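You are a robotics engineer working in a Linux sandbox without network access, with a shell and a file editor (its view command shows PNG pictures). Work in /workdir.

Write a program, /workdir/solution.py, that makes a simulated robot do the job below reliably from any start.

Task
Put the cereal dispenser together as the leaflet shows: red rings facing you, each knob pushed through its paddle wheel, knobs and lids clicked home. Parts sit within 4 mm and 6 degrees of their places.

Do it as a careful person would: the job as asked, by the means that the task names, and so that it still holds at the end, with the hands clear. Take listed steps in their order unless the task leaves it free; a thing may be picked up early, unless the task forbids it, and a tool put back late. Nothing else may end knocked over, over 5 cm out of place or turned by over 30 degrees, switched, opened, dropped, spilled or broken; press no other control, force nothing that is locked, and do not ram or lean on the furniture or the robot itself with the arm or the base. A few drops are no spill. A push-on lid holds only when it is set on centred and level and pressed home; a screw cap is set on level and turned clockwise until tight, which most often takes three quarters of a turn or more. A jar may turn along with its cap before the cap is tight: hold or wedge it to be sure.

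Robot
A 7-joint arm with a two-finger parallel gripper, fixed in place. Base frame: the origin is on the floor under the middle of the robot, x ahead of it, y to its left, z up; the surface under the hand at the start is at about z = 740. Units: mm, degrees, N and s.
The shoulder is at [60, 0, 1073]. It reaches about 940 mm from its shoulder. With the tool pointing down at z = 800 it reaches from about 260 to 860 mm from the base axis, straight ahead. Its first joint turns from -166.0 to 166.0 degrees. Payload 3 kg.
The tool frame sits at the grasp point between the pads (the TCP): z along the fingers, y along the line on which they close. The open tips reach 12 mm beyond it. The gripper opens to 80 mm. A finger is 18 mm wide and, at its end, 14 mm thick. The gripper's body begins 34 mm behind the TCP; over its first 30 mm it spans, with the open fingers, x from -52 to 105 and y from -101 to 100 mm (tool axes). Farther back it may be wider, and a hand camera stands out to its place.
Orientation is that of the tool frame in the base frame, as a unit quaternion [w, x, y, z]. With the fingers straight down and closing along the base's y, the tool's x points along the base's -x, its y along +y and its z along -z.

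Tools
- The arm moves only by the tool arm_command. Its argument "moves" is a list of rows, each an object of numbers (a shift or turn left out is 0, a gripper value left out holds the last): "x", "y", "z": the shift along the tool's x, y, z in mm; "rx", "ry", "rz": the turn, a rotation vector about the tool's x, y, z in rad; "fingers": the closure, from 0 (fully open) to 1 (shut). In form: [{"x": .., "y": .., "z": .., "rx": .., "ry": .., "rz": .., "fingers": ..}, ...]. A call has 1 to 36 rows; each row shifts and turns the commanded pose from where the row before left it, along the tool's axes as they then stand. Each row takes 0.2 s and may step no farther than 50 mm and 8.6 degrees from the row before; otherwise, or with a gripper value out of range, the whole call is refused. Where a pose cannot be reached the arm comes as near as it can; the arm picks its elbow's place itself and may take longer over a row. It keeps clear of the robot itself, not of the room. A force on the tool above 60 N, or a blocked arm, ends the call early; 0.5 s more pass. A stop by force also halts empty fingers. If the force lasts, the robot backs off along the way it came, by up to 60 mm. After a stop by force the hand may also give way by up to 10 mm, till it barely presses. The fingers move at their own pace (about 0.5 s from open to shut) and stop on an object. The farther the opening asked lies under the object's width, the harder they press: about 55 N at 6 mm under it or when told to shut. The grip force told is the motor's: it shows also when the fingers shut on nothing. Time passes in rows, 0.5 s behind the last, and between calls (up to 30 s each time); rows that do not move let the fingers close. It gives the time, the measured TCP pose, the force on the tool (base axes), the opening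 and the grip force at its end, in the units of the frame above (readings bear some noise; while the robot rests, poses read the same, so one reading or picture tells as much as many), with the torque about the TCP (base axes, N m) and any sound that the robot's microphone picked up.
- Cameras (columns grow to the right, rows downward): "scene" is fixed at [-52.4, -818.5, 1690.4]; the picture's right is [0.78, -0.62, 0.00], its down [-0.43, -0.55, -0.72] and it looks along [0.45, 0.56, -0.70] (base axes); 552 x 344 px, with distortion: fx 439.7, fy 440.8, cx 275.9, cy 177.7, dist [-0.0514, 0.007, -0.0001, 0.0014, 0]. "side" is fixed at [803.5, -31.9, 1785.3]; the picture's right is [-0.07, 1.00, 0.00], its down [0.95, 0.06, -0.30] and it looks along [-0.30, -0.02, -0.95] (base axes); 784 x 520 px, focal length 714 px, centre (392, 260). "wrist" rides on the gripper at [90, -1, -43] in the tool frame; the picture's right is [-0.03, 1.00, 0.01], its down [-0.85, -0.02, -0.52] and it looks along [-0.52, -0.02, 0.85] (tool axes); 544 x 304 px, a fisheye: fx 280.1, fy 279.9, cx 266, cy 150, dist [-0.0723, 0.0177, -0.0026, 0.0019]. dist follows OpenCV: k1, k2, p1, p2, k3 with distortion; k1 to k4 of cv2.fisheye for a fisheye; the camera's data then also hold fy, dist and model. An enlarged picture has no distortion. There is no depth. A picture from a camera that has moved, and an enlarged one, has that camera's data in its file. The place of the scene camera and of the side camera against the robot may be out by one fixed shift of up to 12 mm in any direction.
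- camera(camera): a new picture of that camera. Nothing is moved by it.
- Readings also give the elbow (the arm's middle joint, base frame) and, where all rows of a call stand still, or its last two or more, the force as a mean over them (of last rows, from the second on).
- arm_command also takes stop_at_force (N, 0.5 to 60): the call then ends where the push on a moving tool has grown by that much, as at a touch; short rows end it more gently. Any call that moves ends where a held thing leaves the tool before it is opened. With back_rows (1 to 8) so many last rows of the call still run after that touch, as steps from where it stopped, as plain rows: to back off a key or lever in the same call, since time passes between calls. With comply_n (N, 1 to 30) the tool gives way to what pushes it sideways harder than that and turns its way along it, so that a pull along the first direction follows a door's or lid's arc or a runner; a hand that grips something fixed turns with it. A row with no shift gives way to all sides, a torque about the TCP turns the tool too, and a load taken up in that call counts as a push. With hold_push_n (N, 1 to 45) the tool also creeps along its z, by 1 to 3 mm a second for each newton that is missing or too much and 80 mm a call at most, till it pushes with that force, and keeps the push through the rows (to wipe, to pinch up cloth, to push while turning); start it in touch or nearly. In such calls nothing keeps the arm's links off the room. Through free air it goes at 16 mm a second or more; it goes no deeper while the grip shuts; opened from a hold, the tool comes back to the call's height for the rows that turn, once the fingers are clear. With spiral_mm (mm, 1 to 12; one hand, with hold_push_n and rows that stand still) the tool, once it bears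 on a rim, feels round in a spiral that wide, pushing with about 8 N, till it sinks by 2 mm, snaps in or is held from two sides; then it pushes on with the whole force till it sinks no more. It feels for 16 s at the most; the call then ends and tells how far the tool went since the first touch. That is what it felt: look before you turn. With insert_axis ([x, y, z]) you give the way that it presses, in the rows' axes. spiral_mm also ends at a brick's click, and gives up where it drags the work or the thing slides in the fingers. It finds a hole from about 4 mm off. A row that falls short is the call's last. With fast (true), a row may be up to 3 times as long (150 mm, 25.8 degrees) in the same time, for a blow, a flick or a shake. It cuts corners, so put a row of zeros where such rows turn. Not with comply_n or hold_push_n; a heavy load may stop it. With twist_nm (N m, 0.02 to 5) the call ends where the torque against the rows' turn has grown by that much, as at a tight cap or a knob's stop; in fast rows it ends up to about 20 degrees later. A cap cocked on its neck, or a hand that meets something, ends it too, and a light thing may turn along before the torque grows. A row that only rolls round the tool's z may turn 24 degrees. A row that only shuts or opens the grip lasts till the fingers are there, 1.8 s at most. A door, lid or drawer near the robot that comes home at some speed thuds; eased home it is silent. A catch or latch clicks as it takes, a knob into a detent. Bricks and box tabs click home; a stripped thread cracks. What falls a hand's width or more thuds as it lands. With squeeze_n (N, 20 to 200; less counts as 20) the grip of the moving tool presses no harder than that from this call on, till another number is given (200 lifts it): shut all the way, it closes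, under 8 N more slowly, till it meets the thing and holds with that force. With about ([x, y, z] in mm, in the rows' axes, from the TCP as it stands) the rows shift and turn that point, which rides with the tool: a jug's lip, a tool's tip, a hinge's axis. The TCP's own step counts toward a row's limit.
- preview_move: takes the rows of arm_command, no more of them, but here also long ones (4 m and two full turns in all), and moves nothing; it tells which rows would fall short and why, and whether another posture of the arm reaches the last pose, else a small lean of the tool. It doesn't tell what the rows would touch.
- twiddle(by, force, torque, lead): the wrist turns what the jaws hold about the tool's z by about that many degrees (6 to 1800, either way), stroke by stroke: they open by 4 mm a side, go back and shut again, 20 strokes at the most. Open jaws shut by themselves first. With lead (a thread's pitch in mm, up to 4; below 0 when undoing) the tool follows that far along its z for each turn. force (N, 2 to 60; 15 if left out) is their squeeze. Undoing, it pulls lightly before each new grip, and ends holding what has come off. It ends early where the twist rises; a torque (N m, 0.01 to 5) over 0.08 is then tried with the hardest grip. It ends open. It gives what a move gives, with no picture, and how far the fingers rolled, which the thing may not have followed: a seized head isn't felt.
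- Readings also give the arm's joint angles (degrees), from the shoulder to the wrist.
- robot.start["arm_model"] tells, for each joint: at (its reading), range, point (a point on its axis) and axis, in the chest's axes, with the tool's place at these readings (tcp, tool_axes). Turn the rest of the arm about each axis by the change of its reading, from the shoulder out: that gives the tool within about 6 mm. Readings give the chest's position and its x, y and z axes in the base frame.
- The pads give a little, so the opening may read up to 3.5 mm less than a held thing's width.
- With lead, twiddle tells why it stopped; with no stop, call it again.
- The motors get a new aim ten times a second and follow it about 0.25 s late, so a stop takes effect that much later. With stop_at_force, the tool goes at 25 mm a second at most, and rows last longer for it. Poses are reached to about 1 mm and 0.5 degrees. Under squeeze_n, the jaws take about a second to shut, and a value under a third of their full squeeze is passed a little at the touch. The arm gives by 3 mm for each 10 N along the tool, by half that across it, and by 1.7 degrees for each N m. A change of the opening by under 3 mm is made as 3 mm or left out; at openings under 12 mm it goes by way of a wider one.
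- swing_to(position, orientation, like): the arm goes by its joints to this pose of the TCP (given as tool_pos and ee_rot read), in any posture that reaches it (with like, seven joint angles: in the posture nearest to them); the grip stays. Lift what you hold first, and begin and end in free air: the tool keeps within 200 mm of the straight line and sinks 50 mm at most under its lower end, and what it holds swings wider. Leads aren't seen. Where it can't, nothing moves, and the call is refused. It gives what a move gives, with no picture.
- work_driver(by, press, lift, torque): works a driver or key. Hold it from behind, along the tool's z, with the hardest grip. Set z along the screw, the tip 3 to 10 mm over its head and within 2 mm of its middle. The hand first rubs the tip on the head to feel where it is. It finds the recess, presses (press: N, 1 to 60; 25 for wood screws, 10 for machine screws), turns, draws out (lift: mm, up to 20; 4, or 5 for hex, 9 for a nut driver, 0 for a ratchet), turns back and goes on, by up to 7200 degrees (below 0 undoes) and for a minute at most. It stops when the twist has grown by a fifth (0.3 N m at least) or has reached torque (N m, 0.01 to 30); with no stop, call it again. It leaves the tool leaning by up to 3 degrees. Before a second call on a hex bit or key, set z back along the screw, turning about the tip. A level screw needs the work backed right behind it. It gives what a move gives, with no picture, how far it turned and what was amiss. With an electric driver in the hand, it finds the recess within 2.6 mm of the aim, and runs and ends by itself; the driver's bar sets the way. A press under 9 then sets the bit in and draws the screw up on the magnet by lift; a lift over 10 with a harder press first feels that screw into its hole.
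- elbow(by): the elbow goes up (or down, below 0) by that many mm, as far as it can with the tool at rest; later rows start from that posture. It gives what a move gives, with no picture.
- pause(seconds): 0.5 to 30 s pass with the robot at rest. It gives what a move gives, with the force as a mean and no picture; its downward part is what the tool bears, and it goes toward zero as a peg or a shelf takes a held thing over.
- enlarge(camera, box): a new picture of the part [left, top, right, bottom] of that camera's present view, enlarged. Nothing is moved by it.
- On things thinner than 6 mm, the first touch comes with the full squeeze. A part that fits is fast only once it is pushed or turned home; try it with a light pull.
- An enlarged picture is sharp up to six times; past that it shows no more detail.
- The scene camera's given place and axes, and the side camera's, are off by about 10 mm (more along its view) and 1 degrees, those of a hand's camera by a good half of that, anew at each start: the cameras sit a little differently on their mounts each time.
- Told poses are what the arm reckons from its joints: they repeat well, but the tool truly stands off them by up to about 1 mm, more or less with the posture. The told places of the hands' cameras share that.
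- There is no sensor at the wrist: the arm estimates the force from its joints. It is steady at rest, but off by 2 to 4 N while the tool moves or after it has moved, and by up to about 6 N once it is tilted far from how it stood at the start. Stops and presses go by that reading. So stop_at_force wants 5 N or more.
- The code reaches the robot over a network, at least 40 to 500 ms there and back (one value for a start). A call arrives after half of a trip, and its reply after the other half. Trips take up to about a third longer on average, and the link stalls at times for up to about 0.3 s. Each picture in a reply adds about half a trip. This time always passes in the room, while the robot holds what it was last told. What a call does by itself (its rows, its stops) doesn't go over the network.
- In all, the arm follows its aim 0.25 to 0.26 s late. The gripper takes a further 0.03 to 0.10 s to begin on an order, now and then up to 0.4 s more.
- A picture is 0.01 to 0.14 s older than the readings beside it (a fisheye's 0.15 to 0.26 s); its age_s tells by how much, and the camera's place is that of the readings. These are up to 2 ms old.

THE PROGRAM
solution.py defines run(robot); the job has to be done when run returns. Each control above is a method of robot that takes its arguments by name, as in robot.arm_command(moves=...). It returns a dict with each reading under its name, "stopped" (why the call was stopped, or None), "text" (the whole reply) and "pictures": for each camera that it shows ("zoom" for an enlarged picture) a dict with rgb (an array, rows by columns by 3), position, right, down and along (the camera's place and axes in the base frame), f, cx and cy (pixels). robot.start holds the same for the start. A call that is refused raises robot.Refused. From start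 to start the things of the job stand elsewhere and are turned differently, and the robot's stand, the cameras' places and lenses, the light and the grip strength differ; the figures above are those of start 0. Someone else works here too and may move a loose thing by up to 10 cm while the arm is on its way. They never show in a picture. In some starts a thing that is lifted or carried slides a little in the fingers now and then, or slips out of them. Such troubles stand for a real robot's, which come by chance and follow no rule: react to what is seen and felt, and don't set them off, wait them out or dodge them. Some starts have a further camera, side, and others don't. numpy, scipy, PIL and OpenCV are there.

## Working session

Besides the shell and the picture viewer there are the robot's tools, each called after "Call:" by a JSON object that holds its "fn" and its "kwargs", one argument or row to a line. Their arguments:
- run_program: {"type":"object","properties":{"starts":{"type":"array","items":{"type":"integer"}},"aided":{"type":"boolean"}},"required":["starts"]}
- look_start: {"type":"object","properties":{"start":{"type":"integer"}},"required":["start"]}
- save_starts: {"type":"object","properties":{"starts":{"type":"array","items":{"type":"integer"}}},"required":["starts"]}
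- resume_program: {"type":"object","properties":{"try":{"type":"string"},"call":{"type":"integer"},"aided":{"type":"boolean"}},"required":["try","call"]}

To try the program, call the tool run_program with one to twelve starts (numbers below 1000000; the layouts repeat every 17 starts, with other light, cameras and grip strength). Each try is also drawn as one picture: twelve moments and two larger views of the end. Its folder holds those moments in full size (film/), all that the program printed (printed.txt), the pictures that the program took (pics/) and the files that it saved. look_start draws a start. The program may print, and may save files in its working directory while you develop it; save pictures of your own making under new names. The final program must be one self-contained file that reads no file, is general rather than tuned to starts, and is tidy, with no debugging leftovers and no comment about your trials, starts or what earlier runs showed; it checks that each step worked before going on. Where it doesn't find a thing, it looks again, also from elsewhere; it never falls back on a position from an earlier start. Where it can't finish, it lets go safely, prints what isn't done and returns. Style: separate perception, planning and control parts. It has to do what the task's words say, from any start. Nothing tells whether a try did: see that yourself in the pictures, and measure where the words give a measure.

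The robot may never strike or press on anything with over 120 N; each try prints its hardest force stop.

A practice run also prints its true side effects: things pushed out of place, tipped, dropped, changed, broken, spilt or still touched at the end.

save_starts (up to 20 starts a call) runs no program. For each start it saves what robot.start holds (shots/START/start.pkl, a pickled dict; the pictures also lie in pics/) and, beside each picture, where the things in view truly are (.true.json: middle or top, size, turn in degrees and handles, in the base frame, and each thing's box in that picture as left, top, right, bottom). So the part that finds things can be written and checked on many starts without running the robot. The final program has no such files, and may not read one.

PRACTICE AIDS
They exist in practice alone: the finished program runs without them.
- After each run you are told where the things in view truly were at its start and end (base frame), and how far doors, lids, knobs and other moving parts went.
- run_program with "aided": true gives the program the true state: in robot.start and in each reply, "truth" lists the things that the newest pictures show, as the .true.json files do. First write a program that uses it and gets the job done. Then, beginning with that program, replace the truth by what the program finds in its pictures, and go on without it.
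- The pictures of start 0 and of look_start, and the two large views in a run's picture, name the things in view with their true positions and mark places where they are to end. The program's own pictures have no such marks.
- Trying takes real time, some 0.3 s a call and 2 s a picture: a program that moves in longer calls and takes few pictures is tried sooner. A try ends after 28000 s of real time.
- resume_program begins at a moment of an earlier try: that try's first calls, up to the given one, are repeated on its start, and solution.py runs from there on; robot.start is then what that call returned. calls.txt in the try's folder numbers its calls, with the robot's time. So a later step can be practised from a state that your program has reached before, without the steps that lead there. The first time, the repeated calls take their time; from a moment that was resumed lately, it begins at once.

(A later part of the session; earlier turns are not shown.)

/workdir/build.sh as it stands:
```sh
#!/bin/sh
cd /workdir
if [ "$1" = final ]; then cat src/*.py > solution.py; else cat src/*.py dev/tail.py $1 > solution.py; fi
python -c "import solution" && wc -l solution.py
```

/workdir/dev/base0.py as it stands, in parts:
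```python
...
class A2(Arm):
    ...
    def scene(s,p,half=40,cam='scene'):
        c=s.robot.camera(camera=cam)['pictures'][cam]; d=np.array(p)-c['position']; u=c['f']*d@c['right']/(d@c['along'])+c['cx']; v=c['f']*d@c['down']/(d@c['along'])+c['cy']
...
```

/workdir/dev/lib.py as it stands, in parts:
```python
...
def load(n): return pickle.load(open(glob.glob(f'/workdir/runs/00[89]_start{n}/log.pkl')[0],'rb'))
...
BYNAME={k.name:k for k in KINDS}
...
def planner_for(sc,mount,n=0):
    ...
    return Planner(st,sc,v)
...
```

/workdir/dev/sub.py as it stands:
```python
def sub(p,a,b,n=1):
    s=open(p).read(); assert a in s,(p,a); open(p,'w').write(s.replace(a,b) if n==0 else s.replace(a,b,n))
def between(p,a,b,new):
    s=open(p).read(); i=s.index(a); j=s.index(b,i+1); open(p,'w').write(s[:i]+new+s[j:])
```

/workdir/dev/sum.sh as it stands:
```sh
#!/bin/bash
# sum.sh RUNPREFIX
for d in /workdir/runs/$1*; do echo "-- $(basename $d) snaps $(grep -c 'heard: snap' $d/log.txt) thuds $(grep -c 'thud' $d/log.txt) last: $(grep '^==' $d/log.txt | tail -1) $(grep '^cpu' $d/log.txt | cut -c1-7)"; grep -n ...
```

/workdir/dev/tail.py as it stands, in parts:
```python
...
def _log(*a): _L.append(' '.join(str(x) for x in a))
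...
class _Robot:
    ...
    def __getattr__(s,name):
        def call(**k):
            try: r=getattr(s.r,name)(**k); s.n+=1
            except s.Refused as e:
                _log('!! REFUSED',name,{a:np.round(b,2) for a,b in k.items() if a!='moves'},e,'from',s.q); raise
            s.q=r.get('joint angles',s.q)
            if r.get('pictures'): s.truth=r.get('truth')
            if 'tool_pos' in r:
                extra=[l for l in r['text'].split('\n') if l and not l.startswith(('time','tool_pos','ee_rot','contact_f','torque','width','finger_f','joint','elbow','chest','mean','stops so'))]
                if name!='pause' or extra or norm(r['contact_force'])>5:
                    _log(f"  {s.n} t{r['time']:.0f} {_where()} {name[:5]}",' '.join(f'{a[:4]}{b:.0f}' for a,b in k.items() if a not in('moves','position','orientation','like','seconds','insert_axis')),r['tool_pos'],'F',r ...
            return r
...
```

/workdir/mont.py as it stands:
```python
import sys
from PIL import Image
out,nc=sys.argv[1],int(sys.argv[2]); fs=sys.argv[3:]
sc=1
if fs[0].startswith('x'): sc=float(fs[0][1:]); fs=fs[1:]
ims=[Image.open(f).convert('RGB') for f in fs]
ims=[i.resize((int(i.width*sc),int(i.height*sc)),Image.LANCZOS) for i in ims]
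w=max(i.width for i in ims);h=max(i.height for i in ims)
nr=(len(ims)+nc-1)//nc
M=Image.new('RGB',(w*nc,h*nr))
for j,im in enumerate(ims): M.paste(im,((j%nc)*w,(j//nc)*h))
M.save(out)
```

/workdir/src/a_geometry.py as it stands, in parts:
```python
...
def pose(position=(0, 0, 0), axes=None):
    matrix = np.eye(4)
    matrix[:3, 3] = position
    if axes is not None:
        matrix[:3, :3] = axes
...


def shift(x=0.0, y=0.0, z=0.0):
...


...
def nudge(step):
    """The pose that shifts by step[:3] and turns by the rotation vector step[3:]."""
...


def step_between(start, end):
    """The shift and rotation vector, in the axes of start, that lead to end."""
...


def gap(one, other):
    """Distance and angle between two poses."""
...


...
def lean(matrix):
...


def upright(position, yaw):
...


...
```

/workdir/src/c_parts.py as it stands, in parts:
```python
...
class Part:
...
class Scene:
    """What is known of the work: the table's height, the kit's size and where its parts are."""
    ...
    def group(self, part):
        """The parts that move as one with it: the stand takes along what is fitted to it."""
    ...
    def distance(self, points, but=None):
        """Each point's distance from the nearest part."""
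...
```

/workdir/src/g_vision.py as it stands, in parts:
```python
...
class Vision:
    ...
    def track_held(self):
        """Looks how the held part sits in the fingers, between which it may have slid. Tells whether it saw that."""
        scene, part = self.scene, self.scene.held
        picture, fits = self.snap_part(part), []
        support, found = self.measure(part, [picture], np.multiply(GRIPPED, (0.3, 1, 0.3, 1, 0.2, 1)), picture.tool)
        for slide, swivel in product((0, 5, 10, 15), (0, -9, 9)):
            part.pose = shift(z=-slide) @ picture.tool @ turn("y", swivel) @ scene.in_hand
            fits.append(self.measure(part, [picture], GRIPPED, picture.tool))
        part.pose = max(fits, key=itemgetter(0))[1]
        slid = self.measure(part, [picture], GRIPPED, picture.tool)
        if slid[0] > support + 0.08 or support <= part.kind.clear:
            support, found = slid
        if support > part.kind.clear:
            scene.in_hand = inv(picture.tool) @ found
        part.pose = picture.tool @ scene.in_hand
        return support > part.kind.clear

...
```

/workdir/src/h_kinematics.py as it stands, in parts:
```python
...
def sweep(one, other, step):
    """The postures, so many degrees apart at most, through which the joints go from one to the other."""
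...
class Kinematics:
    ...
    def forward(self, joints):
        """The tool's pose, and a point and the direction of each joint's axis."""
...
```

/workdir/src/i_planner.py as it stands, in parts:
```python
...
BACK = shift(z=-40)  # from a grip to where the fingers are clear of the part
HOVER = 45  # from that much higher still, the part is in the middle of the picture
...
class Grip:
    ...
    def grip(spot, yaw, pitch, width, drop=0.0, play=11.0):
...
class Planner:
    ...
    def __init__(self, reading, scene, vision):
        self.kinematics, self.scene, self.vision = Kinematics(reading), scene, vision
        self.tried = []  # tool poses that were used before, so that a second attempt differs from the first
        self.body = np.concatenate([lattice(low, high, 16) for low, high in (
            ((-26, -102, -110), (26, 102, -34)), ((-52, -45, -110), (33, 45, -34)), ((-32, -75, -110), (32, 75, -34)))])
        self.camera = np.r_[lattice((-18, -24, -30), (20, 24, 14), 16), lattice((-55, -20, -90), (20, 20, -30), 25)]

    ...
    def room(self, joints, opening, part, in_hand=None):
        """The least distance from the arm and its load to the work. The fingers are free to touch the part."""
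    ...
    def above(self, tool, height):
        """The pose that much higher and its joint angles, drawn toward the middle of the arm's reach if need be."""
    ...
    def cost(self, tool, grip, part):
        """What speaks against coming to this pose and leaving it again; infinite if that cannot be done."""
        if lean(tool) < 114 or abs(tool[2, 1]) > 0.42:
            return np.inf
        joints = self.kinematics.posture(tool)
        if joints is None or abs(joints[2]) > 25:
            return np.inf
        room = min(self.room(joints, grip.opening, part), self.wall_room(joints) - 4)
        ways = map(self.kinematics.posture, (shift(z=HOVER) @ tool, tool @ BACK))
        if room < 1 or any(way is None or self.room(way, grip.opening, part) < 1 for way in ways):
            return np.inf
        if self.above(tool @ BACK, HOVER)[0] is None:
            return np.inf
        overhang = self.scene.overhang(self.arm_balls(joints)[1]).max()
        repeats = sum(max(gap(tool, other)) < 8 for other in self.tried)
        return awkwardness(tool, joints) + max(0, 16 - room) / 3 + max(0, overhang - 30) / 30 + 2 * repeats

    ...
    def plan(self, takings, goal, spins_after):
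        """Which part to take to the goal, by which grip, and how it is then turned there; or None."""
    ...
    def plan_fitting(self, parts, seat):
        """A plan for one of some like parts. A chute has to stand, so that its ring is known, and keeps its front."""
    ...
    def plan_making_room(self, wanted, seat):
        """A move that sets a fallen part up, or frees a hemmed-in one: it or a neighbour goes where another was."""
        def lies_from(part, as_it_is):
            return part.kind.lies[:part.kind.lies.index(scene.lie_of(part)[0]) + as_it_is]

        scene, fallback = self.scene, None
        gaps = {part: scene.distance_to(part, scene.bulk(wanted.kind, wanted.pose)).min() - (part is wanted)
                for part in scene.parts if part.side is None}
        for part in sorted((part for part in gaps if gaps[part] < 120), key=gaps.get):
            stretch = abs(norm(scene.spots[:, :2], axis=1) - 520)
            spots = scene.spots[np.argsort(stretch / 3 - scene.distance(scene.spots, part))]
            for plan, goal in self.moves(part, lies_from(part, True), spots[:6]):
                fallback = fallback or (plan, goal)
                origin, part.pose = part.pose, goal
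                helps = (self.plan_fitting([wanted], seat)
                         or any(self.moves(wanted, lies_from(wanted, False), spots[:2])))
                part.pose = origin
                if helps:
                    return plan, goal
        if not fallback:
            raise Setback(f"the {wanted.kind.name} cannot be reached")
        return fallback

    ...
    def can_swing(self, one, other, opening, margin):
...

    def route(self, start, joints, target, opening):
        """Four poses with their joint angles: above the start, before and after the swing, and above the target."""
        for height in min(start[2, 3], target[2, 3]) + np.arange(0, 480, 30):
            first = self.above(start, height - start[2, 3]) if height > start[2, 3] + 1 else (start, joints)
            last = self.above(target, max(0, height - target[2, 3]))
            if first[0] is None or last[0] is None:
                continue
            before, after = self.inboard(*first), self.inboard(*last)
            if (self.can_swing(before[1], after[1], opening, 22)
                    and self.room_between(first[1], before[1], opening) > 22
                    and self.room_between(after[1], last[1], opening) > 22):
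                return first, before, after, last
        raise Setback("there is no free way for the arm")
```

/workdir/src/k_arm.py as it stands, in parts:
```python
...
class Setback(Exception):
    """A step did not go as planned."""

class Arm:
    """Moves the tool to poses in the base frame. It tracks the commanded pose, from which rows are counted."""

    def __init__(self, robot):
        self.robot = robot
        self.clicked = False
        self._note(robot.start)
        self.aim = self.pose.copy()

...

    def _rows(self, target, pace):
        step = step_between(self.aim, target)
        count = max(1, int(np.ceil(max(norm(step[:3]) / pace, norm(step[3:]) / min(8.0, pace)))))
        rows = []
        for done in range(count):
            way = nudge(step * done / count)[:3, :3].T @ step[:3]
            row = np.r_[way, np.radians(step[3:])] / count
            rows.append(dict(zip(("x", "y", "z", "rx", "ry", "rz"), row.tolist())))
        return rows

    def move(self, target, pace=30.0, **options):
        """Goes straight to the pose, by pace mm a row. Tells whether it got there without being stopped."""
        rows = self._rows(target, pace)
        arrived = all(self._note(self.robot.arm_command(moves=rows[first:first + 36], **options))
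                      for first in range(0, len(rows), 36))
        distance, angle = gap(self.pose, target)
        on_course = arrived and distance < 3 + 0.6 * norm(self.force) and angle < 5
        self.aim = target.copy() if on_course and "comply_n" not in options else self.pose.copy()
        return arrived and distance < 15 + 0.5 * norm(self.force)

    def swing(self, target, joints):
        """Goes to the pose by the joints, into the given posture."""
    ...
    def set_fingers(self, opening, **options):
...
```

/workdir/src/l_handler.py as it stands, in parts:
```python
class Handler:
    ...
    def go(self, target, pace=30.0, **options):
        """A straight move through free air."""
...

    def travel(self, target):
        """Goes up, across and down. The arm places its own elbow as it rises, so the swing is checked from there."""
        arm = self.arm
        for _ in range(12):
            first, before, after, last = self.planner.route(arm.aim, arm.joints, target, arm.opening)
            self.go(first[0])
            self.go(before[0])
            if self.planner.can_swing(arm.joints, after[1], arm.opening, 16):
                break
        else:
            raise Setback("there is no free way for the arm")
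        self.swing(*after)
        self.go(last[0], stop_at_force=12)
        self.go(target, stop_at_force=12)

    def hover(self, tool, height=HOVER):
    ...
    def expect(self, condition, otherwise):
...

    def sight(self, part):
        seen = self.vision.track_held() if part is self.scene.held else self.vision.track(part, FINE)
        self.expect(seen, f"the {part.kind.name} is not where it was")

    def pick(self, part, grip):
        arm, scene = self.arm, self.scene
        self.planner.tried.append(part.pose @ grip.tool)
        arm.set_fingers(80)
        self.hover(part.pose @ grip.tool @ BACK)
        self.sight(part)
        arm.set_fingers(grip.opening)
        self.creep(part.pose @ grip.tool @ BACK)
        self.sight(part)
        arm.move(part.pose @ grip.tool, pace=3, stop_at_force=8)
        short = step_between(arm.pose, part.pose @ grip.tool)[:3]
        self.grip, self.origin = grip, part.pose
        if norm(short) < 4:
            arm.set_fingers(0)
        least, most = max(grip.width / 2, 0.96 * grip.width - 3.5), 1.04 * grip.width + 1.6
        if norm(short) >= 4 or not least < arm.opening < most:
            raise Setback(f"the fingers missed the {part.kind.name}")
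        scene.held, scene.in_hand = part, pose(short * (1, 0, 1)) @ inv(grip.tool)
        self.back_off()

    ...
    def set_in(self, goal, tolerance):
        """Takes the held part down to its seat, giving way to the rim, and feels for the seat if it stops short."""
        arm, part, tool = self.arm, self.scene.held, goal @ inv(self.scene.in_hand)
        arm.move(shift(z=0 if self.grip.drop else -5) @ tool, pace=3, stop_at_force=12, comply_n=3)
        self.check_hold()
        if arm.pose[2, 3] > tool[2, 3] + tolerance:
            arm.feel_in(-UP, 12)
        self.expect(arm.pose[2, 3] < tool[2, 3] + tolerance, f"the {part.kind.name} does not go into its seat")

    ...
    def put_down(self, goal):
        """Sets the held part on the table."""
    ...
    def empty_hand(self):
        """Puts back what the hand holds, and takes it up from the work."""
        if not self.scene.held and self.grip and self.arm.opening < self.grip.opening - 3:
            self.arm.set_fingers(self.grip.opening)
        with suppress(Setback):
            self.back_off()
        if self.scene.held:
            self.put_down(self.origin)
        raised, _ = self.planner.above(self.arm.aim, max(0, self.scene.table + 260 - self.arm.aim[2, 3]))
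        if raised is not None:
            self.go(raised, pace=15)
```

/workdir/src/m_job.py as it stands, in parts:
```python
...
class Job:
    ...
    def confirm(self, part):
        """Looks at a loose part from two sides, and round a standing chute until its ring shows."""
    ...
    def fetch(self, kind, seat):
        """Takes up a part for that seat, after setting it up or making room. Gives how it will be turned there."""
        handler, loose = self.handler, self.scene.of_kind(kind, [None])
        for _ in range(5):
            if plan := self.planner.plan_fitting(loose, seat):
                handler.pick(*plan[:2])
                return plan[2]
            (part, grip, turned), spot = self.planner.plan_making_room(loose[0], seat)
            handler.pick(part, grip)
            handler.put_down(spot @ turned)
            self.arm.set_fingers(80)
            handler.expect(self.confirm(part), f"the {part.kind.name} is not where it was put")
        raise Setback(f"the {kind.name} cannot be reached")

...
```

```bash
cd /workdir && cat > /tmp/e.py <<'E'
exec(open('dev/sub.py').read())
P,H,A,J='src/i_planner.py','src/l_handler.py','src/k_arm.py','src/m_job.py'
between(A,'''    def _rows(self''','''    def move(self''','''    def reaches(self, stops):
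        """Whether straight moves through these poses are within reach. Nothing is moved."""
        rows = [row for leg in zip([self.aim, *stops], stops) for row in rows_between(*leg, 15)]
        return "fall short" not in self.robot.preview_move(moves=rows)["text"]

''')
sub(A,'rows = self._rows(target, pace)','rows = rows_between(self.aim, target, pace)')
sub(A,'''class Arm:''','''class OutOfReach(Setback):
    """The arm cannot do what was planned; nothing has been touched."""


def rows_between(start, end, pace):
    """The rows of a straight move, by pace mm a row."""
    step = step_between(start, end)
    count = max(1, int(np.ceil(max(norm(step[:3]) / pace, norm(step[3:]) / min(8.0, pace)))))
    rows = []
    for done in range(count):
        way = nudge(step * done / count)[:3, :3].T @ step[:3]
        row = np.r_[way, np.radians(step[3:])] / count
        rows.append(dict(zip(("x", "y", "z", "rx", "ry", "rz"), row.tolist())))
    return rows


class Arm:''')
sub(P,'''        self.body =''','''        self.barred = []  # tool poses that the arm turned out not to reach
        self.body =''')
sub(P,'''        if lean(tool) < 114 or abs(tool[2, 1]) > 0.42:
''','''        if lean(tool) < 114 or abs(tool[2, 1]) > 0.42 or any(max(gap(tool, other)) < 12 for other in self.barred):
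''')
sub(P,'''            stretch = abs(norm(scene.spots[:, :2], axis=1) - 520)
            spots = scene.spots[np.argsort(stretch / 3 - scene.distance(scene.spots, part))]
''','''            reach = norm(scene.spots[:, :2], axis=1)
            strain = abs(reach - 520) / 3 + 2 * np.maximum(420 - reach, 0)
            spots = scene.spots[np.argsort(strain - scene.distance(scene.spots, part))]
''')
sub(P,'''    def route(self''','''    def unwinding(self, tool, joints, opening):
        """A higher pose and its plain posture, to which an arm with its elbow wound aside can swing; or None."""
        margin = min(16, self.room(joints, opening, self.scene.held, self.scene.in_hand) - 3)
        for height, yaw in product((60, 130, 200, 280), (0, 35, -35, 70, -70, 120, -120, 180)):
            raised, posture = self.above(upright(tool[:3, 3], yaw) @ pose(axes=tool[:3, :3]), height)
            if raised is not None and abs(posture[2]) < 8 and self.can_swing(joints, posture, opening, max(margin, 2)):
                return raised, posture
        return None

    def route(self''')
between(H,'''    def travel(self, target):''','''        else:
            raise Setback("there is no free way''','''    def travel(self, target):
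        """Goes up, across and down. Straight moves may wind the elbow aside, so the swing is checked from there."""
        arm, planner = self.arm, self.planner
        for _ in range(12):
            first, before, after, last = planner.route(arm.aim, arm.joints, target, arm.opening)
            winds_on = abs(arm.joints[2]) > 20 and before[0] is not arm.aim
            if winds_on and (way := planner.unwinding(arm.aim, arm.joints, arm.opening)):
                self.swing(*way)
            else:
                self.go(first[0])
                self.go(before[0])
            if planner.can_swing(arm.joints, after[1], arm.opening, 16):
                break
''')
sub(H,'''    def sight(self, part):''','''    def check_reach(self, tool, approach):
        """Asks the arm whether it gets down to the pose and up again. If not, that pose is not planned again."""
        if not self.arm.reaches([approach, tool, shift(z=HOVER) @ tool]):
            self.planner.barred.append(tool)
            raise OutOfReach("the arm does not reach there")

    def sight(self, part):''')
sub(H,'''        self.sight(part)
        arm.set_fingers(grip.opening)
''','''        self.sight(part)
        self.check_reach(part.pose @ grip.tool, part.pose @ grip.tool @ BACK)
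        arm.set_fingers(grip.opening)
''')
sub(H,'''        self.vision.track_held()
        tool = goal @ inv(scene.in_hand)
''','''        if goal is not self.origin:
            self.check_reach(goal @ self.grip.tool, shift(z=30) @ goal @ self.grip.tool)
        self.vision.track_held()
        tool = goal @ inv(scene.in_hand)
''')
sub(H,'''        if raised is not None:
            self.go(raised, pace=15)
''','''        if raised is not None:
            self.arm.move(raised, pace=15)
''')
between(J,'''        for _ in range(5):
            if plan :=''','''        raise Setback(f"the {kind.name} cannot be reached")''','''        for _ in range(8):
            try:
                if plan := self.planner.plan_fitting(loose, seat):
                    handler.pick(*plan[:2])
                    return plan[2]
                (part, grip, turned), spot = self.planner.plan_making_room(loose[0], seat)
                handler.pick(part, grip)
            except OutOfReach:
                continue
            handler.put_down(spot @ turned)
            self.arm.set_fingers(80)
            handler.expect(self.confirm(part), f"the {part.kind.name} is not where it was put")
''')
sub('dev/tail.py',"            if 'tool_pos' in r:","            if name=='preview_move' and 'short' in r['text']: _log('   preview',r['text'][:150])\n            if 'tool_pos' in r:")
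E
python3 /tmp/e.py && ./build.sh && awk 'length>120' src/*.py; cat > /tmp/t.py <<'E'
exec(open('/workdir/dev/lib.py').read())
def setup(run,i):
    r=pickle.load(open(f'/workdir/runs/{run}/fits.pkl','rb'))['pics'][i]
    sc=Scene(); sc.scale=r['scale']; sc.table=r['table']; part=Part(BYNAME[r['kind']],r['found']); sc.parts=[Part(BYNAME[n],P,s) for n,P,s in r['others']]+[part]
    return r,sc,part,planner_for(sc,r['mount'])
r,sc,part,pl=setup('033_start40',62); sc.held=part; sc.in_hand=inv(r['tool'])@r['found']
q=np.array([-121.9, 37.8, 97.9, 150.2, -52.6, 49.9, -172.8]); T=pl.kinematics.forward(q)[0]; t=time.time(); w=pl.unwinding(T,q,38); print(T[:3,3],w[0][:3,3],w[1],time.time()-t, min(pl.kinematics.forward(a)[0][2,3] for a in sweep(q,w[1],3)))
r,sc,part,pl=setup('036_start102',147); sc.held=part; T=r['tool']@inv(BACK); sc.in_hand=inv(T)@r['found']; print('pitch',180-lean(T))
for h in (0,45,90,135,180):
    q=pl.kinematics.posture(shift(z=h)@T); print(h,q)
    if q is not None and h: w=pl.unwinding(shift(z=h)@T,q,56); print('    ->',w and (w[0][:3,3],w[1]))
E
python3 /tmp/t.py
```

```text
1873 solution.py
[ 446.08 -134.2   913.93] [ 446.08 -134.2   973.93] [-22.22 -15.69   3.15 151.64   1.23  43.95 114.  ] 0.26706981658935547 820.2303597346705
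pitch 17.473464819394422
0 [ -25.21   14.36   -2.13  167.91  -20.49  -19.78 -204.  ]
45 [ -47.71    4.11   11.28  165.26  -61.08   -9.16 -171.88]
    -> None
90 [-27.47 -10.95  17.98 169.    48.16   5.9  106.23]
    -> (array([ 405.26, -120.78,  950.76]), array([-19.17, -24.11,  -2.16, 166.65,  26.72,  28.74,  84.05]))
135 [  16.77  -29.2   -50.04  169.    -45.81   20.03 -187.7 ]
    -> (array([ 405.26, -120.78,  995.76]), array([-21.07, -31.28,  -1.89, 164.48,  21.04,  37.71,  89.36]))
180 [   3.92  -34.95  -31.3   169.    -26.14   27.22 -200.45]
    -> (array([ 405.26, -120.78, 1040.76]), array([-22.29, -36.46,  -1.67, 160.95,  17.96,  46.19,  92.69]))
```

```bash
cd /workdir && cat >> /tmp/t.py <<'E'
print('wound postures')
K=pl.kinematics; lo=np.array([-164,-99,-164,6,-164,-33,-209.]); hi=np.array([164,99,164,174,164,179,119.])
rng=np.random.default_rng(0)
for h,q3 in ((45,64),(75,80),(105,95),(184,125)):
    G=shift(z=h)@T; seen=[]
    def f(q):
        t=K.forward(q)[0]; return np.r_[t[:3,3]-G[:3,3],200*cv2.Rodrigues(t[:3,:3]@G[:3,:3].T)[0].ravel(),q[2]-q3]
    for k in range(40):
        b=least_squares(f,rng.uniform(lo,hi),bounds=(lo,hi),max_nfev=60)
        if norm(b.fun)<3 and not any(abs(b.x-s).max()<8 for s in seen):
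            seen.append(b.x); t=time.time(); w=pl.unwinding(G,b.x,56); print(h,b.x.round(),'room',round(pl.room(b.x,56,part,sc.in_hand)),'->',w and (w[0][2,3].round(),w[1].round()),round(time.time()-t,1))
E
python3 /tmp/t.py | sed -n '/wound/,$p'
```

```text
wound postures
45 [-70.   6.  64. 160.  86.  -6.  69.] room 21 -> (np.float64(906.0), array([-16., -15.,  -2., 167.,  38.,  20.,  74.])) 0.1
45 [-104.   14.   64.  160.  -91.    2. -148.] room 21 -> (np.float64(906.0), array([-16., -15.,  -2., 167.,  38.,  20.,  74.])) 0.2
45 [ -92.    4.   64.  171.  -19.   -9. -206.] room 21 -> (np.float64(906.0), array([-16., -15.,  -2., 167.,  38.,  20.,  74.])) 0.3
45 [-71.  13.  64. 152. 115. -11.  36.] room 21 -> None 3.4
75 [-84. -24.  80. 163.  85.  23.  81.] room 12 -> (np.float64(936.0), array([ -19.,  -21.,    2.,  166.,  -30.,   29., -118.])) 0.4
75 [-90.  15.  80. 147. 133. -18.  14.] room 12 -> None 3.7
105 [-128.   -8.   95.  145. -138.  -23.  -87.] room 4 -> None 3.7
105 [-135.   68.   95.  164.  -91.   56. -164.] room 4 -> None 4.3
105 [-104.   18.   95.  146.  135.  -24.   11.] room 4 -> None 3.6
184 [-155.   48.  125.  166.  -54.   40. -181.] room 19 -> (np.float64(1265.0), array([-25., -41.,  -1., 131.,  14.,  80., 101.])) 3.5
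184 [-139.   14.  124.  138.  164.  -33.  -21.] room 19 -> None 3.5
```

```bash
cd /workdir && cat > /tmp/e.py <<'E'
exec(open('dev/sub.py').read())
H='src/l_handler.py'
between(H,'''        """Sets the held part on the table."""''','''        self.vision.track_held()''','''        """Sets the held part on the table. A hand that is still over that place goes straight down."""
        arm, scene, part, planned = self.arm, self.scene, self.scene.held, goal @ self.grip.tool
        self.planner.tried.append(planned)
        if max(gap(arm.aim, shift(z=arm.aim[2, 3] - planned[2, 3]) @ planned)) > 5:
            self.hover(planned, 60)
        if goal is not self.origin:
            self.check_reach(planned, shift(z=30) @ planned)
''')
E
python3 /tmp/e.py && ./build.sh && awk 'length>120' src/*.py
```

```text
1874 solution.py
```

Call:
{"fn": "run_program", "kwargs": {
  "starts": [102,117,40]
}}

```text
start 102: the program ran to its end; ended at 1013 s after 528 calls; force stops 0; side effects: none; picture: runs/039_start102/film.png
truly, at the start (base frame, mm): dispenser stand middle [599.0, -103.0, 798.0], turned -96.0 degrees; crumb tray middle [417.0, -48.0, 749.0], turned 80.0 degrees; chute middle [417.0, 179.0, 770.0], turned -95.0 degrees; paddle wheel middle [549.0, 245.0, 770.0], turned 87.0 degrees; clear hopper middle [658.0, 156.0, 808.0], turned -23.0 degrees; chute middle [461.0, 256.0, 770.0], turned -74.0 degrees; paddle wheel middle [544.0, 165.0, 770.0], turned 87.0 degrees; clear hopper middle [669.0, 302.0, 808.0], turned 43.0 degrees; wing knob middle [389.0, -242.0, 748.0], turned -118.0 degrees; square lid middle [595.0, -340.0, 757.0], turned -96.0 degrees; wing knob middle [317.0, -316.0, 748.0], turned -92.0 degrees; square lid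 middle [425.0, -344.0, 757.0], turned -105.0 degrees
truly, at the end (base frame, mm): dispenser stand middle [600.0, -103.0, 798.0], turned -96.0 degrees; crumb tray middle [590.0, -102.0, 765.0], turned 84.0 degrees; chute middle [609.0, -47.0, 865.0], turned -96.0 degrees; paddle wheel middle [610.0, -47.0, 882.0], turned 84.0 degrees; clear hopper middle [597.0, -160.0, 956.0], turned -6.0 degrees; chute middle [597.0, -160.0, 865.0], turned -96.0 degrees; paddle wheel middle [597.0, -160.0, 882.0], turned 84.0 degrees; clear hopper middle [610.0, -46.0, 956.0], turned -96.0 degrees; wing knob middle [591.0, -45.0, 882.0], turned -96.0 degrees; square lid middle [597.0, -160.0, 1033.0], turned -96.0 degrees; wing knob middle [579.0, -158.0, 882.0], turned -96.0 degrees; square lid middle [610.0, -46.0, 1033.0], turned -6.0 degrees
Setback: the lid does not click home.
The dispenser is put together.

start 117: the program ran to its end; ended at 1000 s after 637 calls; force stops 0; side effects: none; picture: runs/039_start117/film.png
truly, at the start (base frame, mm): dispenser stand middle [521.0, 123.0, 803.0], turned 99.0 degrees; crumb tray middle [364.0, 135.0, 758.0], turned -85.0 degrees; chute middle [352.0, 370.0, 778.0], turned -66.0 degrees; paddle wheel middle [452.0, 414.0, 778.0], turned -101.0 degrees; clear hopper middle [559.0, 398.0, 812.0], turned -69.0 degrees; chute middle [343.0, 496.0, 778.0], turned -54.0 degrees; paddle wheel middle [437.0, 341.0, 778.0], turned 75.0 degrees; clear hopper middle [501.0, 535.0, 812.0], turned 89.0 degrees; wing knob middle [340.0, -6.0, 757.0], turned -71.0 degrees; square lid middle [545.0, -144.0, 765.0], turned -49.0 degrees; wing knob middle [393.0, -105.0, 757.0], turned -108.0 degrees; square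 lid middle [387.0, -227.0, 765.0], turned -130.0 degrees; wheel rest middle [444.0, 377.0, 756.0], turned -101.0 degrees
truly, at the end (base frame, mm): dispenser stand middle [522.0, 123.0, 803.0], turned -81.0 degrees; crumb tray middle [513.0, 122.0, 773.0], turned -81.0 degrees; chute middle [533.0, 72.0, 866.0], turned -81.0 degrees; paddle wheel middle [518.0, 175.0, 882.0], turned -81.0 degrees; clear hopper middle [516.0, 175.0, 950.0], turned -171.0 degrees; chute middle [517.0, 175.0, 866.0], turned -81.0 degrees; paddle wheel middle [534.0, 72.0, 882.0], turned -81.0 degrees; clear hopper middle [533.0, 72.0, 950.0], turned 9.0 degrees; wing knob middle [516.0, 70.0, 882.0], turned -81.0 degrees; square lid middle [516.0, 175.0, 1022.0], turned 9.0 degrees; wing knob middle [500.0, 172.0, 882.0], turned -81.0 degrees; square lid middle [533.0, 72.0, 1022.0], turned -80.0 degrees
Setback: the paddle wheel does not go into its seat.
The dispenser is put together.

start 40: the program ran to its end; ended at 736 s after 471 calls; force stops 0; side effects: none; picture: runs/039_start40/film.png
truly, at the start (base frame, mm): dispenser stand middle [701.0, -6.0, 788.0], turned -99.0 degrees; crumb tray middle [521.0, 13.0, 743.0], turned -72.0 degrees; chute middle [498.0, 170.0, 763.0], turned -74.0 degrees; paddle wheel middle [600.0, 409.0, 763.0], turned 102.0 degrees; clear hopper middle [866.0, 278.0, 798.0], turned -139.0 degrees; chute middle [484.0, 317.0, 763.0], turned -91.0 degrees; paddle wheel middle [609.0, 334.0, 763.0], turned 99.0 degrees; clear hopper middle [698.0, 351.0, 798.0], turned 102.0 degrees; wing knob middle [466.0, -126.0, 742.0], turned -79.0 degrees; square lid middle [702.0, -242.0, 750.0], turned 125.0 degrees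; wing knob middle [459.0, -241.0, 742.0], turned -67.0 degrees; square lid middle [592.0, -194.0, 750.0], turned 167.0 degrees; wheel rest middle [608.0, 372.0, 741.0], turned -78.0 degrees
truly, at the end (base frame, mm): dispenser stand middle [702.0, -6.0, 788.0], turned -99.0 degrees; crumb tray middle [692.0, -6.0, 758.0], turned -99.0 degrees; chute middle [695.0, -59.0, 852.0], turned -99.0 degrees; paddle wheel middle [714.0, 45.0, 867.0], turned 81.0 degrees; clear hopper middle [713.0, 45.0, 936.0], turned 171.0 degrees; chute middle [713.0, 45.0, 852.0], turned -99.0 degrees; paddle wheel middle [696.0, -59.0, 867.0], turned 81.0 degrees; clear hopper middle [695.0, -59.0, 936.0], turned 81.0 degrees; wing knob middle [696.0, 48.0, 868.0], turned -99.0 degrees; square lid middle [695.0, -59.0, 1008.0], turned 171.0 degrees; wing knob middle [678.0, -56.0, 868.0], turned -99.0 degrees; square lid middle [713.0, 45.0, 1008.0], turned 171.0 degrees
The dispenser is put together.
```

```bash
cd /workdir && dev/sum.sh 039; grep -h 'preview\|out of reach' runs/039*/log.txt | cut -c1-200 | head; grep -o 'q3=[-0-9]*' runs/039*/log.txt | sed 's/q3=-\?//' | sort -t: -k2 -n | tail -3
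```

```text
-- 039_start102 snaps 4 thuds 0 last: == lid -1 cpu 85.
391:install/fit_lid the lid does not click home
-- 039_start117 snaps 4 thuds 0 last: == lid -1 cpu 109
252:lower/set_in the paddle wheel does not go into its seat
-- 039_start40 snaps 4 thuds 0 last: == lid -1 cpu 85.
runs/039_start102/log.txt:119
runs/039_start102/log.txt:119
runs/039_start102/log.txt:123
```

```bash
cd /workdir && grep -n -B19 'lid does not click' runs/039_start102/log.txt | cut -c1-185; grep -n 'fit_lid\|set_in\|lid\* sup\|hopper sup' runs/039_start102/log.txt | awk -F: '$1>392' | cut -c1-165 | head -30; echo; grep -n 'q3=\|^== wing' runs/039_start102/log.txt | cut -c1-125 | head -24
```

```text
372-    o96 lid sup 0.79 [-0.2 -0.   0.4  0.   0.   0. ] at [ 595.6 -340.6  740.4] 84.0
373-  453 t863 fetch/pick arm_c stop8 [595.1, -340.6, 770.1] F [-1.3, -0.6, 3.5] w 34.0  
374-  454 t865 fetch/pick arm_c  [595.2, -340.9, 770.0] F [-1.7, -0.5, 3.6] w 22.0  
375-  455 t866 pick/back_off arm_c  [595.5, -340.7, 814.8] F [-0.9, -0.9, -1.2] w 22.0  
376-  456 t870 bring/travel arm_c  [594.8, -341.5, 1055.5] F [-0.4, -1.3, -0.1] w 22.0  
377-  457 t872 travel/swing swing  [667.5, -229.5, 1101.5] F [-1.3, -0.1, -1.0] w 22.0  
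378-    o97 hopper sup 0.63 [1.4 0.1 0.6 0.  0.  0. ] at [ 598.5 -160.   888.8] -6.3
379-    o98 lid* sup 0.77 [ 0.8 -0.1 -0.1  0.1  0.  -0.1] at [ 666.6 -229.7 1071.6] 174.0
380-    o99 lid* sup 0.77 [ 0.9  0.  -0.1  0.2 -0.  -0.1] at [ 666.6 -229.7 1071.6] 174.0
381-  461 t880 lower/creep arm_c stop8 [599.6, -160.3, 1081.9] F [-1.1, -1.4, 0.7] w 22.0  
382-  462 t882 hold_at/creep arm_c stop8 [599.4, -159.8, 1064.2] F [-2.1, 0.4, 2.1] w 22.0  
383-    o100 lid* sup 0.66 [-0.4  0.   0.7 -0.5 -0.1 -0.2] at [ 598.8 -159.1 1034. ] 174.0
384-    o101 lid* sup 0.78 [-4.   0.1 -0.5 -0.4  0.1 -0.1] at [ 602.6 -159.5 1033.9] 174.0
385-  465 t886 hold_at/creep arm_c stop8 [596.1, -159.6, 1065.0] F [-2.0, 1.4, -0.6] w 22.0  
386-  466 t888 lower/set_in arm_c stop12 comp3 [596.9, -159.8, 1050.9] F [-1.9, 0.0, 1.2] w 22.0  stopped in row 7: the force on the tool changed by as much as was asked; th
387-  467 t890 fit_lid/press_home arm_c stop19 [597.6, -160.0, 1050.6] F [-1.9, 0.0, 1.8] w 22.0  stopped in row 6: the force on the tool changed by as much as was asked; th
388-  468 t893 fit_lid/press_home arm_c stop33 [598.0, -160.1, 1050.6] F [-0.8, 0.2, 2.1] w 22.0  stopped in row 9: the force on the tool changed by as much as was asked; th
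389-  469 t897 fit_lid/press_home arm_c stop48 [600.2, -161.1, 1049.1] F [-1.3, 0.6, 2.5] w 22.0  stopped in row 13: the force on the tool changed by as much as was asked; t
390-  470 t898 fit_lid/press_home arm_c  [600.2, -161.0, 1049.3] F [-1.5, 0.4, -0.1] w 22.0  
391:!! SETBACK install/fit_lid the lid does not click home
396:    o102 lid* sup 0.49 [ 0.5 -0.7 -1.  -0.1  2.4 -0.5] at [ 595.8 -343.1  799.8] 84.7
397:    o103 lid* sup 0.82 [ 4.2 -0.1 -0.1  0.2  4.3  0.1] at [ 596.6 -338.3  800.2] 84.2
407:    o105 hopper sup 0.48 [-4.  -3.1  1.1 -1.1  2.  -0. ] at [ 594.5 -162.9  889.2] -6.5
424:    o110 hopper sup 0.63 [-0.4 -0.4  0.6  0.   0.  -0.2] at [ 598.4 -160.6  888.8] -6.6
425:    o111 lid* sup 0.81 [ 0.1 -0.1  0.1 -0.1  0.1  0.2] at [ 633.8 -230.1 1111.5] -6.6
426:    o112 lid* sup 0.80 [-0.2 -0.1 -0.1 -0.1  1.1  0.2] at [ 633.7 -230.  1111.7] -6.7
429:    o113 lid* sup 0.77 [-0.1  0.  -0.2  0.1  0.4 -0.1] at [ 598.5 -161.3 1034.7] -6.5
430:    o114 lid* sup 0.76 [-0.7  0.2 -0.7  0.2  2.6  0. ] at [ 598.3 -160.9 1035. ] -6.5
432:  518 t996 lower/set_in arm_c stop12 comp3 [599.0, -161.6, 1047.8] F [-1.6, -0.9, 9.6] w 22.0  
433:  519 t998 fit_lid/press_home arm_c stop10 [599.4, -161.9, 1047.9] F [-2.1, -0.6, 4.3] w 22.0  stopped in row 4: the force on the tool changed by as much as was 
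434:  520 t1001 fit_lid/press_home arm_c stop31 [599.3, -162.1, 1046.9] F [-1.1, 0.6, 2.5] w 22.0  heard: snap | stopped in row 9: the force on the tool changed by a
435:  521 t1002 fit_lid/press_home arm_c  [598.7, -161.9, 1046.7] F [0.4, 0.2, 3.5] w 22.0  
436:  522 t1003 fit_lid/release arm_c  [599.1, -161.7, 1045.9] F [-1.1, 0.5, 2.2] w 34.0  

89:  142 t284 install/fit_tray arm_c  [456.3, -87.7, 799.7] F [1.1, -1.7, 0.8] w 79.9 q3=19 
90:  143 t286 fit_tray/creep arm_c stop8 [456.6, -88.2, 773.9] F [1.1, -1.4, 1.4] w 79.9 q3=17 
92:  145 t292 install/fit_tray arm_c  [494.9, -92.1, 794.8] F [2.7, -2.2, -0.4] w 79.9 q3=16 
93:  146 t294 install/back_off arm_c  [481.7, -90.4, 831.9] F [1.6, -2.4, -0.8] w 79.9 q3=20 
223:== wing knob 1
252:== wing knob -1
254:  321 t604 travel/swing swing  [289.1, -316.0, 898.0] F [1.7, -0.2, 1.6] w 79.9 q3=58 
255:  322 t607 hover/travel arm_c stop12 [289.6, -316.0, 837.1] F [-0.6, -0.2, 2.1] w 79.9 q3=115 
257:  326 t611 fetch/pick arm_c  [289.6, -316.0, 837.5] F [-0.8, 0.7, 1.6] w 52.9 q3=115 
258:  327 t614 pick/creep arm_c stop8 [290.6, -315.8, 793.3] F [-0.2, -1.7, 2.4] w 52.9 q3=123 
260:  330 t619 fetch/pick arm_c stop8 [290.8, -315.8, 754.5] F [-0.7, 0.0, 2.3] w 52.9 q3=119 
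261:  331 t621 fetch/pick arm_c  [290.6, -315.8, 754.5] F [-0.9, 0.0, 2.3] w 41.2 q3=119 
262:  332 t622 pick/back_off arm_c  [290.5, -315.3, 799.0] F [0.1, -0.8, -1.4] w 41.2 q3=108 
```

```bash
cd /workdir && sed -n '176,330p' runs/039_start117/log.txt | grep 'chute sup\|wheel\*\|wheel sup\|set_in\|hold_at\|^==\|^!!' | cut -c1-175
```

```text
    o47 paddle wheel sup 0.85 [ 0.2  0.1 -0.5  0.   0.   0. ] at [436.9 340.2 778.1] 165.5
    o48 paddle wheel sup 0.85 [-0.1 -0.2  0.4  0.   0.   0. ] at [437.  340.4 778.5] 165.5
    o49 chute sup 0.88 [-0.3  0.4 -0.2  0.   0.  -0.2] at [532.4  72.2 838.8] 8.6
    o50 paddle wheel* sup 0.88 [-0.1 -0.1 -0.1 -0.1 -0.1 -0.1] at [462.4  71.6 938. ] 9.1
    o51 paddle wheel* sup 0.88 [-2.7 -0.1  0.1 -0.2  7.7 -0.1] at [462.4  71.6 938. ] 9.1
  259 t406 hold_at/creep arm_c stop8 [532.9, 71.1, 947.0] F [-0.5, 0.9, 0.3] w 42.6  
    o52 paddle wheel* sup 0.90 [-0.  -0.  -0.  -0.1  0.  -0. ] at [532.5  71.1 927.4] 8.6
    o53 paddle wheel* sup 0.91 [ 0.  -0.   0.  -0.1 -0.2 -0. ] at [532.6  71.1 927.4] 8.6
  262 t408 hold_at/creep arm_c stop8 [532.8, 71.1, 947.1] F [-0.6, 0.8, 0.3] w 42.6  
  263 t411 lower/set_in arm_c stop12 comp3 [532.3, 71.6, 908.2] F [0.7, 0.8, 0.4] w 42.6  
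    o54 paddle wheel sup 0.72 [ 0.   0.3 -0.3 -0.  -0.2  0. ] at [532.3  72.4 882.3] 8.6
== paddle wheel 1
    o61 paddle wheel sup 0.87 [ 0.1  0.1 -0.7  0.   0.  -0. ] at [451.6 413.1 778. ] 168.7
    o62 paddle wheel sup 0.87 [-0.1  0.   0.3  0.   0.   0.1] at [451.8 413.  778.2] 168.8
    o63 chute sup 0.78 [ 0.6 -0.  -0.7  0.   0.  -0.2] at [517.3 175.1 838.2] 8.6
    o64 paddle wheel* sup 0.89 [ 0.  -0.  -0.2  0.  -0.1 -0. ] at [447.  175.  937.9] -171.2
    o65 paddle wheel* sup 0.90 [-2.7 -0.  -0.  -0.   7.8  0. ] at [447. 175. 938.] -171.2
  323 t498 hold_at/creep arm_c stop8 [517.9, 175.8, 946.8] F [0.9, 1.0, 0.7] w 42.6  
    o66 paddle wheel* sup 0.86 [ 0. -0.  0. -0. -0.  0.] at [518.1 175.7 927.3] -171.2
    o67 paddle wheel* sup 0.87 [-2.7 -0.   0.2 -0.   7.8  0. ] at [518.1 175.7 927.3] -171.2
  326 t502 lower/set_in arm_c stop12 comp3 [519.8, 176.3, 935.0] F [0.3, 1.8, -0.2] w 42.6  stopped in row 8: the force on the tool changed by as much as was asked; th
  327 t519 lower/set_in arm_c hold12 spir4 [521.2, 176.7, 935.2] F [-1.0, 0.2, 7.8] w 42.6  the tool went since the first touch: [0.7, 0.3, 0.1]
!! SETBACK lower/set_in the paddle wheel does not go into its seat
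    o68 paddle wheel* sup 0.88 [-0.   0.  -0.   0.  -0.1 -0. ] at [451.9 412.5 838.1] 169.1
    o69 paddle wheel* sup 0.88 [-1.6  0.   0.1  0.1  4.7  0. ] at [452.  412.5 838.1] 169.0
    o76 paddle wheel sup 0.73 [-0. -0. -0.  0.  0. -0.] at [452.1 413.7 778.2] 169.0
== paddle wheel 1
    o85 paddle wheel sup 0.85 [ 0.3  0.3 -0.1  0.   0.  -0. ] at [451.8 413.4 778.2] 169.0
    o86 paddle wheel sup 0.87 [-0.1  0.1 -0.1  0.   0.   0.1] at [451.8 413.3 778. ] 169.1
    o87 chute sup 0.78 [-0.3 -0.5  0.2  0.   0.   0.4] at [517.2 174.6 838.5] 8.8
    o88 paddle wheel* sup 0.90 [-0.5 -0.   0.1 -0.2 -0.2  0.1] at [447.7 175.4 936.9] -171.9
    o89 paddle wheel* sup 0.90 [-0.6 -0.1  0.1 -0.3  0.2  0.1] at [447.7 175.5 936.9] -172.0
  410 t646 hold_at/creep arm_c stop8 [517.5, 173.7, 946.2] F [1.0, 0.7, -0.9] w 42.6  
    o90 paddle wheel* sup 0.87 [ 0.  -0.   0.  -0.  -0.1  0. ] at [517.4 174.1 927.5] -171.4
    o91 paddle wheel* sup 0.88 [ 2.5 -0.   0.2 -0.  -7.7  0.1] at [517.4 174.1 927.5] -171.4
  413 t649 hold_at/creep arm_c stop8 [517.5, 173.8, 946.3] F [1.0, 0.8, -0.9] w 42.6  
  414 t652 lower/set_in arm_c stop12 comp3 [517.8, 173.9, 906.5] F [0.6, 1.9, -0.2] w 42.6  
    o92 paddle wheel sup 0.70 [ 0.8 -0.1 -0.  -0.  -0.   0.1] at [518.  174.6 882.2] 8.9
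== wing knob 1
```

```bash
cd /workdir && python3 mont.py /tmp/m.png 2 x0.75 runs/039_start102/o100.jpg runs/039_start102/o101.jpg; cat > /tmp/s.py <<'E'
import re,glob,numpy as np
np.set_printoptions(precision=2,suppress=True)
def at(l): return np.array(re.search(r'at \[(.*?)\]',l).group(1).split(),float)
def tp(l): return np.array(eval(re.search(r'\[([-\d., ]+)\] F',l).group(1)))
E=[];S=[]
for d in sorted(glob.glob('/workdir/runs/03[134569]_start*')):
    L=[l for l in open(d+'/log.txt').read().split('\n') if ' pause ' not in l]
    for i,l in enumerate(L):
        if 'pick/creep' in l and re.search('(lid|chute) sup',L[i+1]) and 'stop8' in L[i+2] and ' sup ' in L[i-2]:
            a=tp(l)-at(L[i-2]); b=tp(L[i+2])-at(L[i+1])
            if np.hypot(*a[:2])<3: E.append(np.r_[a[:2],b[:2]])
        m=re.search(r'(\w+)\* sup ([\d.]+) \[(.*?)\]',l); n=re.search(r'\* sup ([\d.]+) \[(.*?)\]',L[i+1]) if m else None
        if n and float(n.group(1))>float(m.group(2))+0.08:
            s=np.array(n.group(2).split(),float)
            if np.abs(s).max()>1.2: S.append(f"{d[14:]} {m.group(1)} {L[i-1].split()[2][:12]} {m.group(2)}->{n.group(1)} {s[[0,2,4]]}")
E=np.array(E); print(len(E),'rms first',np.sqrt((E[:,:2]**2).mean(0)),'second',np.sqrt((E[:,2:]**2).mean(0)),'mean',E.mean(0))
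for k in (0.5,0.75,1): print(k,np.sqrt(((E[:,2:]-k*E[:,:2])**2).mean(0)))
print('\n'.join(S))
E
python3 /tmp/s.py; grep -c 'spir4' runs/03[134569]*/log.txt | grep -v ':0'
```

```text
111 rms first [0.4  0.42] second [0.45 0.42] mean [0.12 0.01 0.15 0.01]
0.5 [0.38 0.35]
0.75 [0.37 0.36]
1 [0.39 0.39]
031_start34 lid hold_at/cree 0.73->0.81 [-4.2 -0.8  0.6]
031_start8 knob hover/travel 0.19->0.81 [ 0.2  0.1 -6.8]
033_start39 knob hold_at/cree 0.39->0.76 [ 0.   4.3 -3.1]
033_start43 knob sup 0.20->0.75 [ 0.2  8.8 -0.7]
033_start46 knob hold_at/cree 0.58->0.74 [-1.1  3.  -3.1]
033_start46 knob sup 0.17->0.70 [-0.6  4.3 -4.5]
033_start54 hopper sup 0.63->0.76 [-2.4  4.7 -0.3]
036_start102 knob sup 0.21->0.73 [ 0.4  5.2 -3.8]
036_start109 hopper sup 0.44->0.57 [-4.7  5.5  5.2]
036_start110 hopper sup 0.54->0.63 [-2.   2.9  2.9]
036_start110 lid hold_at/cree 0.70->0.85 [-3.1  0.9 -0.9]
036_start115 knob hover/travel 0.30->0.97 [ 1.6  1.7 -9.1]
036_start117 knob travel/swing 0.65->0.75 [0.2 0.8 1.1]
039_start102 lid hold_at/cree 0.66->0.78 [-4.  -0.5  0.1]
039_start102 lid hover/travel 0.49->0.82 [ 4.2 -0.1  4.3]
039_start117 knob sup 0.22->0.78 [ 0.1  5.1 -5.2]
runs/033_start38/log.txt:1
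runs/033_start41/log.txt:1
runs/033_start46/log.txt:1
runs/036_start108/log.txt:1
runs/036_start109/log.txt:1
runs/036_start110/log.txt:1
runs/036_start115/log.txt:1
runs/036_start117/log.txt:1
runs/036_start118/log.txt:1
runs/039_start117/log.txt:1
```

View /tmp/m.png

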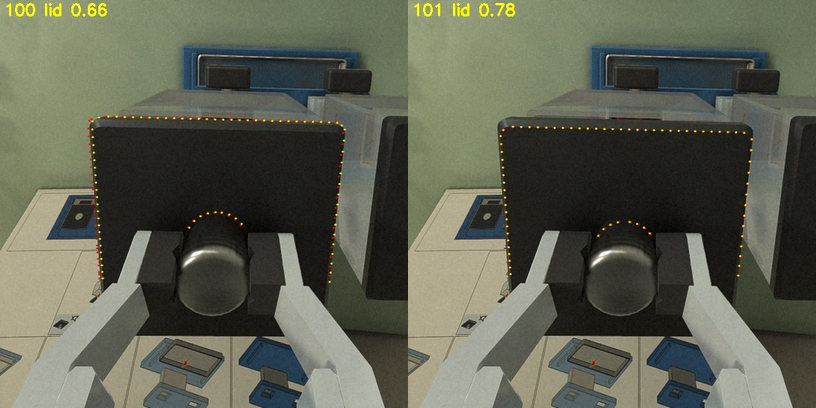

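```bash
cd /workdir && cat > /tmp/e.py <<'E'
exec(open('dev/sub.py').read())
H='src/l_handler.py'
sub('src/g_vision.py','''        if slid[0] > support + 0.08 or support <= part.kind.clear:
''','''        sunk = picture.tool[2, 3] - (slid[1] @ inv(found) @ picture.tool)[2, 3] > 2
        if slid[0] > support + (0.08 if sunk else 0.22) or support <= part.kind.clear:
''')
sub(H,'''        arm.move(shift(z=0 if self.grip.drop else -5) @ tool, pace=3, stop_at_force=12, comply_n=3)
''','''        lag = 0.6 * (arm.aim[:2, 3] - arm.pose[:2, 3])  # the share of the arm's error that lasts through a move
        self.go(shift(*lag, -2) @ arm.aim)
        arm.move(shift(*lag, 0 if self.grip.drop else -5) @ tool, pace=3, stop_at_force=12, comply_n=3)
''')
E
python3 /tmp/e.py && ./build.sh && awk 'length>120' src/*.py; for f in $(grep -l spir4 runs/03[134569]*/log.txt); do echo "$f $(grep -B4 spir4 $f | grep -o '[a-z]*\* sup' | tail -1) $(grep -B1 spir4 $f | grep -o 'comp3 \[[^]]*\]\|touch: \[[^]]*\]' | tr '\n' ' ')"; done
```

```text
1877 solution.py
runs/033_start38/log.txt wheel* sup comp3 [710.3, 21.5, 943.6] touch: [-0.5, -1.9, -31.2] 
runs/033_start41/log.txt hopper* sup comp3 [769.7, 200.4, 1044.5] touch: [-3.0, 2.0, -9.5] 
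runs/033_start46/log.txt hopper* sup comp3 [655.0, 110.0, 1012.3] touch: [-2.8, 3.4, -0.6] 
runs/036_start108/log.txt wheel* sup comp3 [715.0, 46.3, 920.8] touch: [-4.7, 1.0, -28.3] 
runs/036_start109/log.txt hopper* sup comp3 [752.8, 204.7, 1043.1] touch: [1.2, -4.0, -9.3] 
runs/036_start110/log.txt hopper* sup comp3 [534.6, 334.0, 1031.1] touch: [-0.7, 0.0, -0.5] 
runs/036_start115/log.txt wheel* sup comp3 [594.2, 23.3, 940.7] touch: [-4.3, 0.5, -33.6] 
runs/036_start117/log.txt wheel* sup comp3 [519.2, 174.8, 935.8] touch: [-4.5, -1.2, -5.1] 
runs/036_start118/log.txt chute* sup comp3 [576.8, -62.0, 918.7] touch: [-2.8, 1.7, -21.4] 
runs/039_start117/log.txt wheel* sup comp3 [519.8, 176.3, 935.0] touch: [0.7, 0.3, 0.1] 
```

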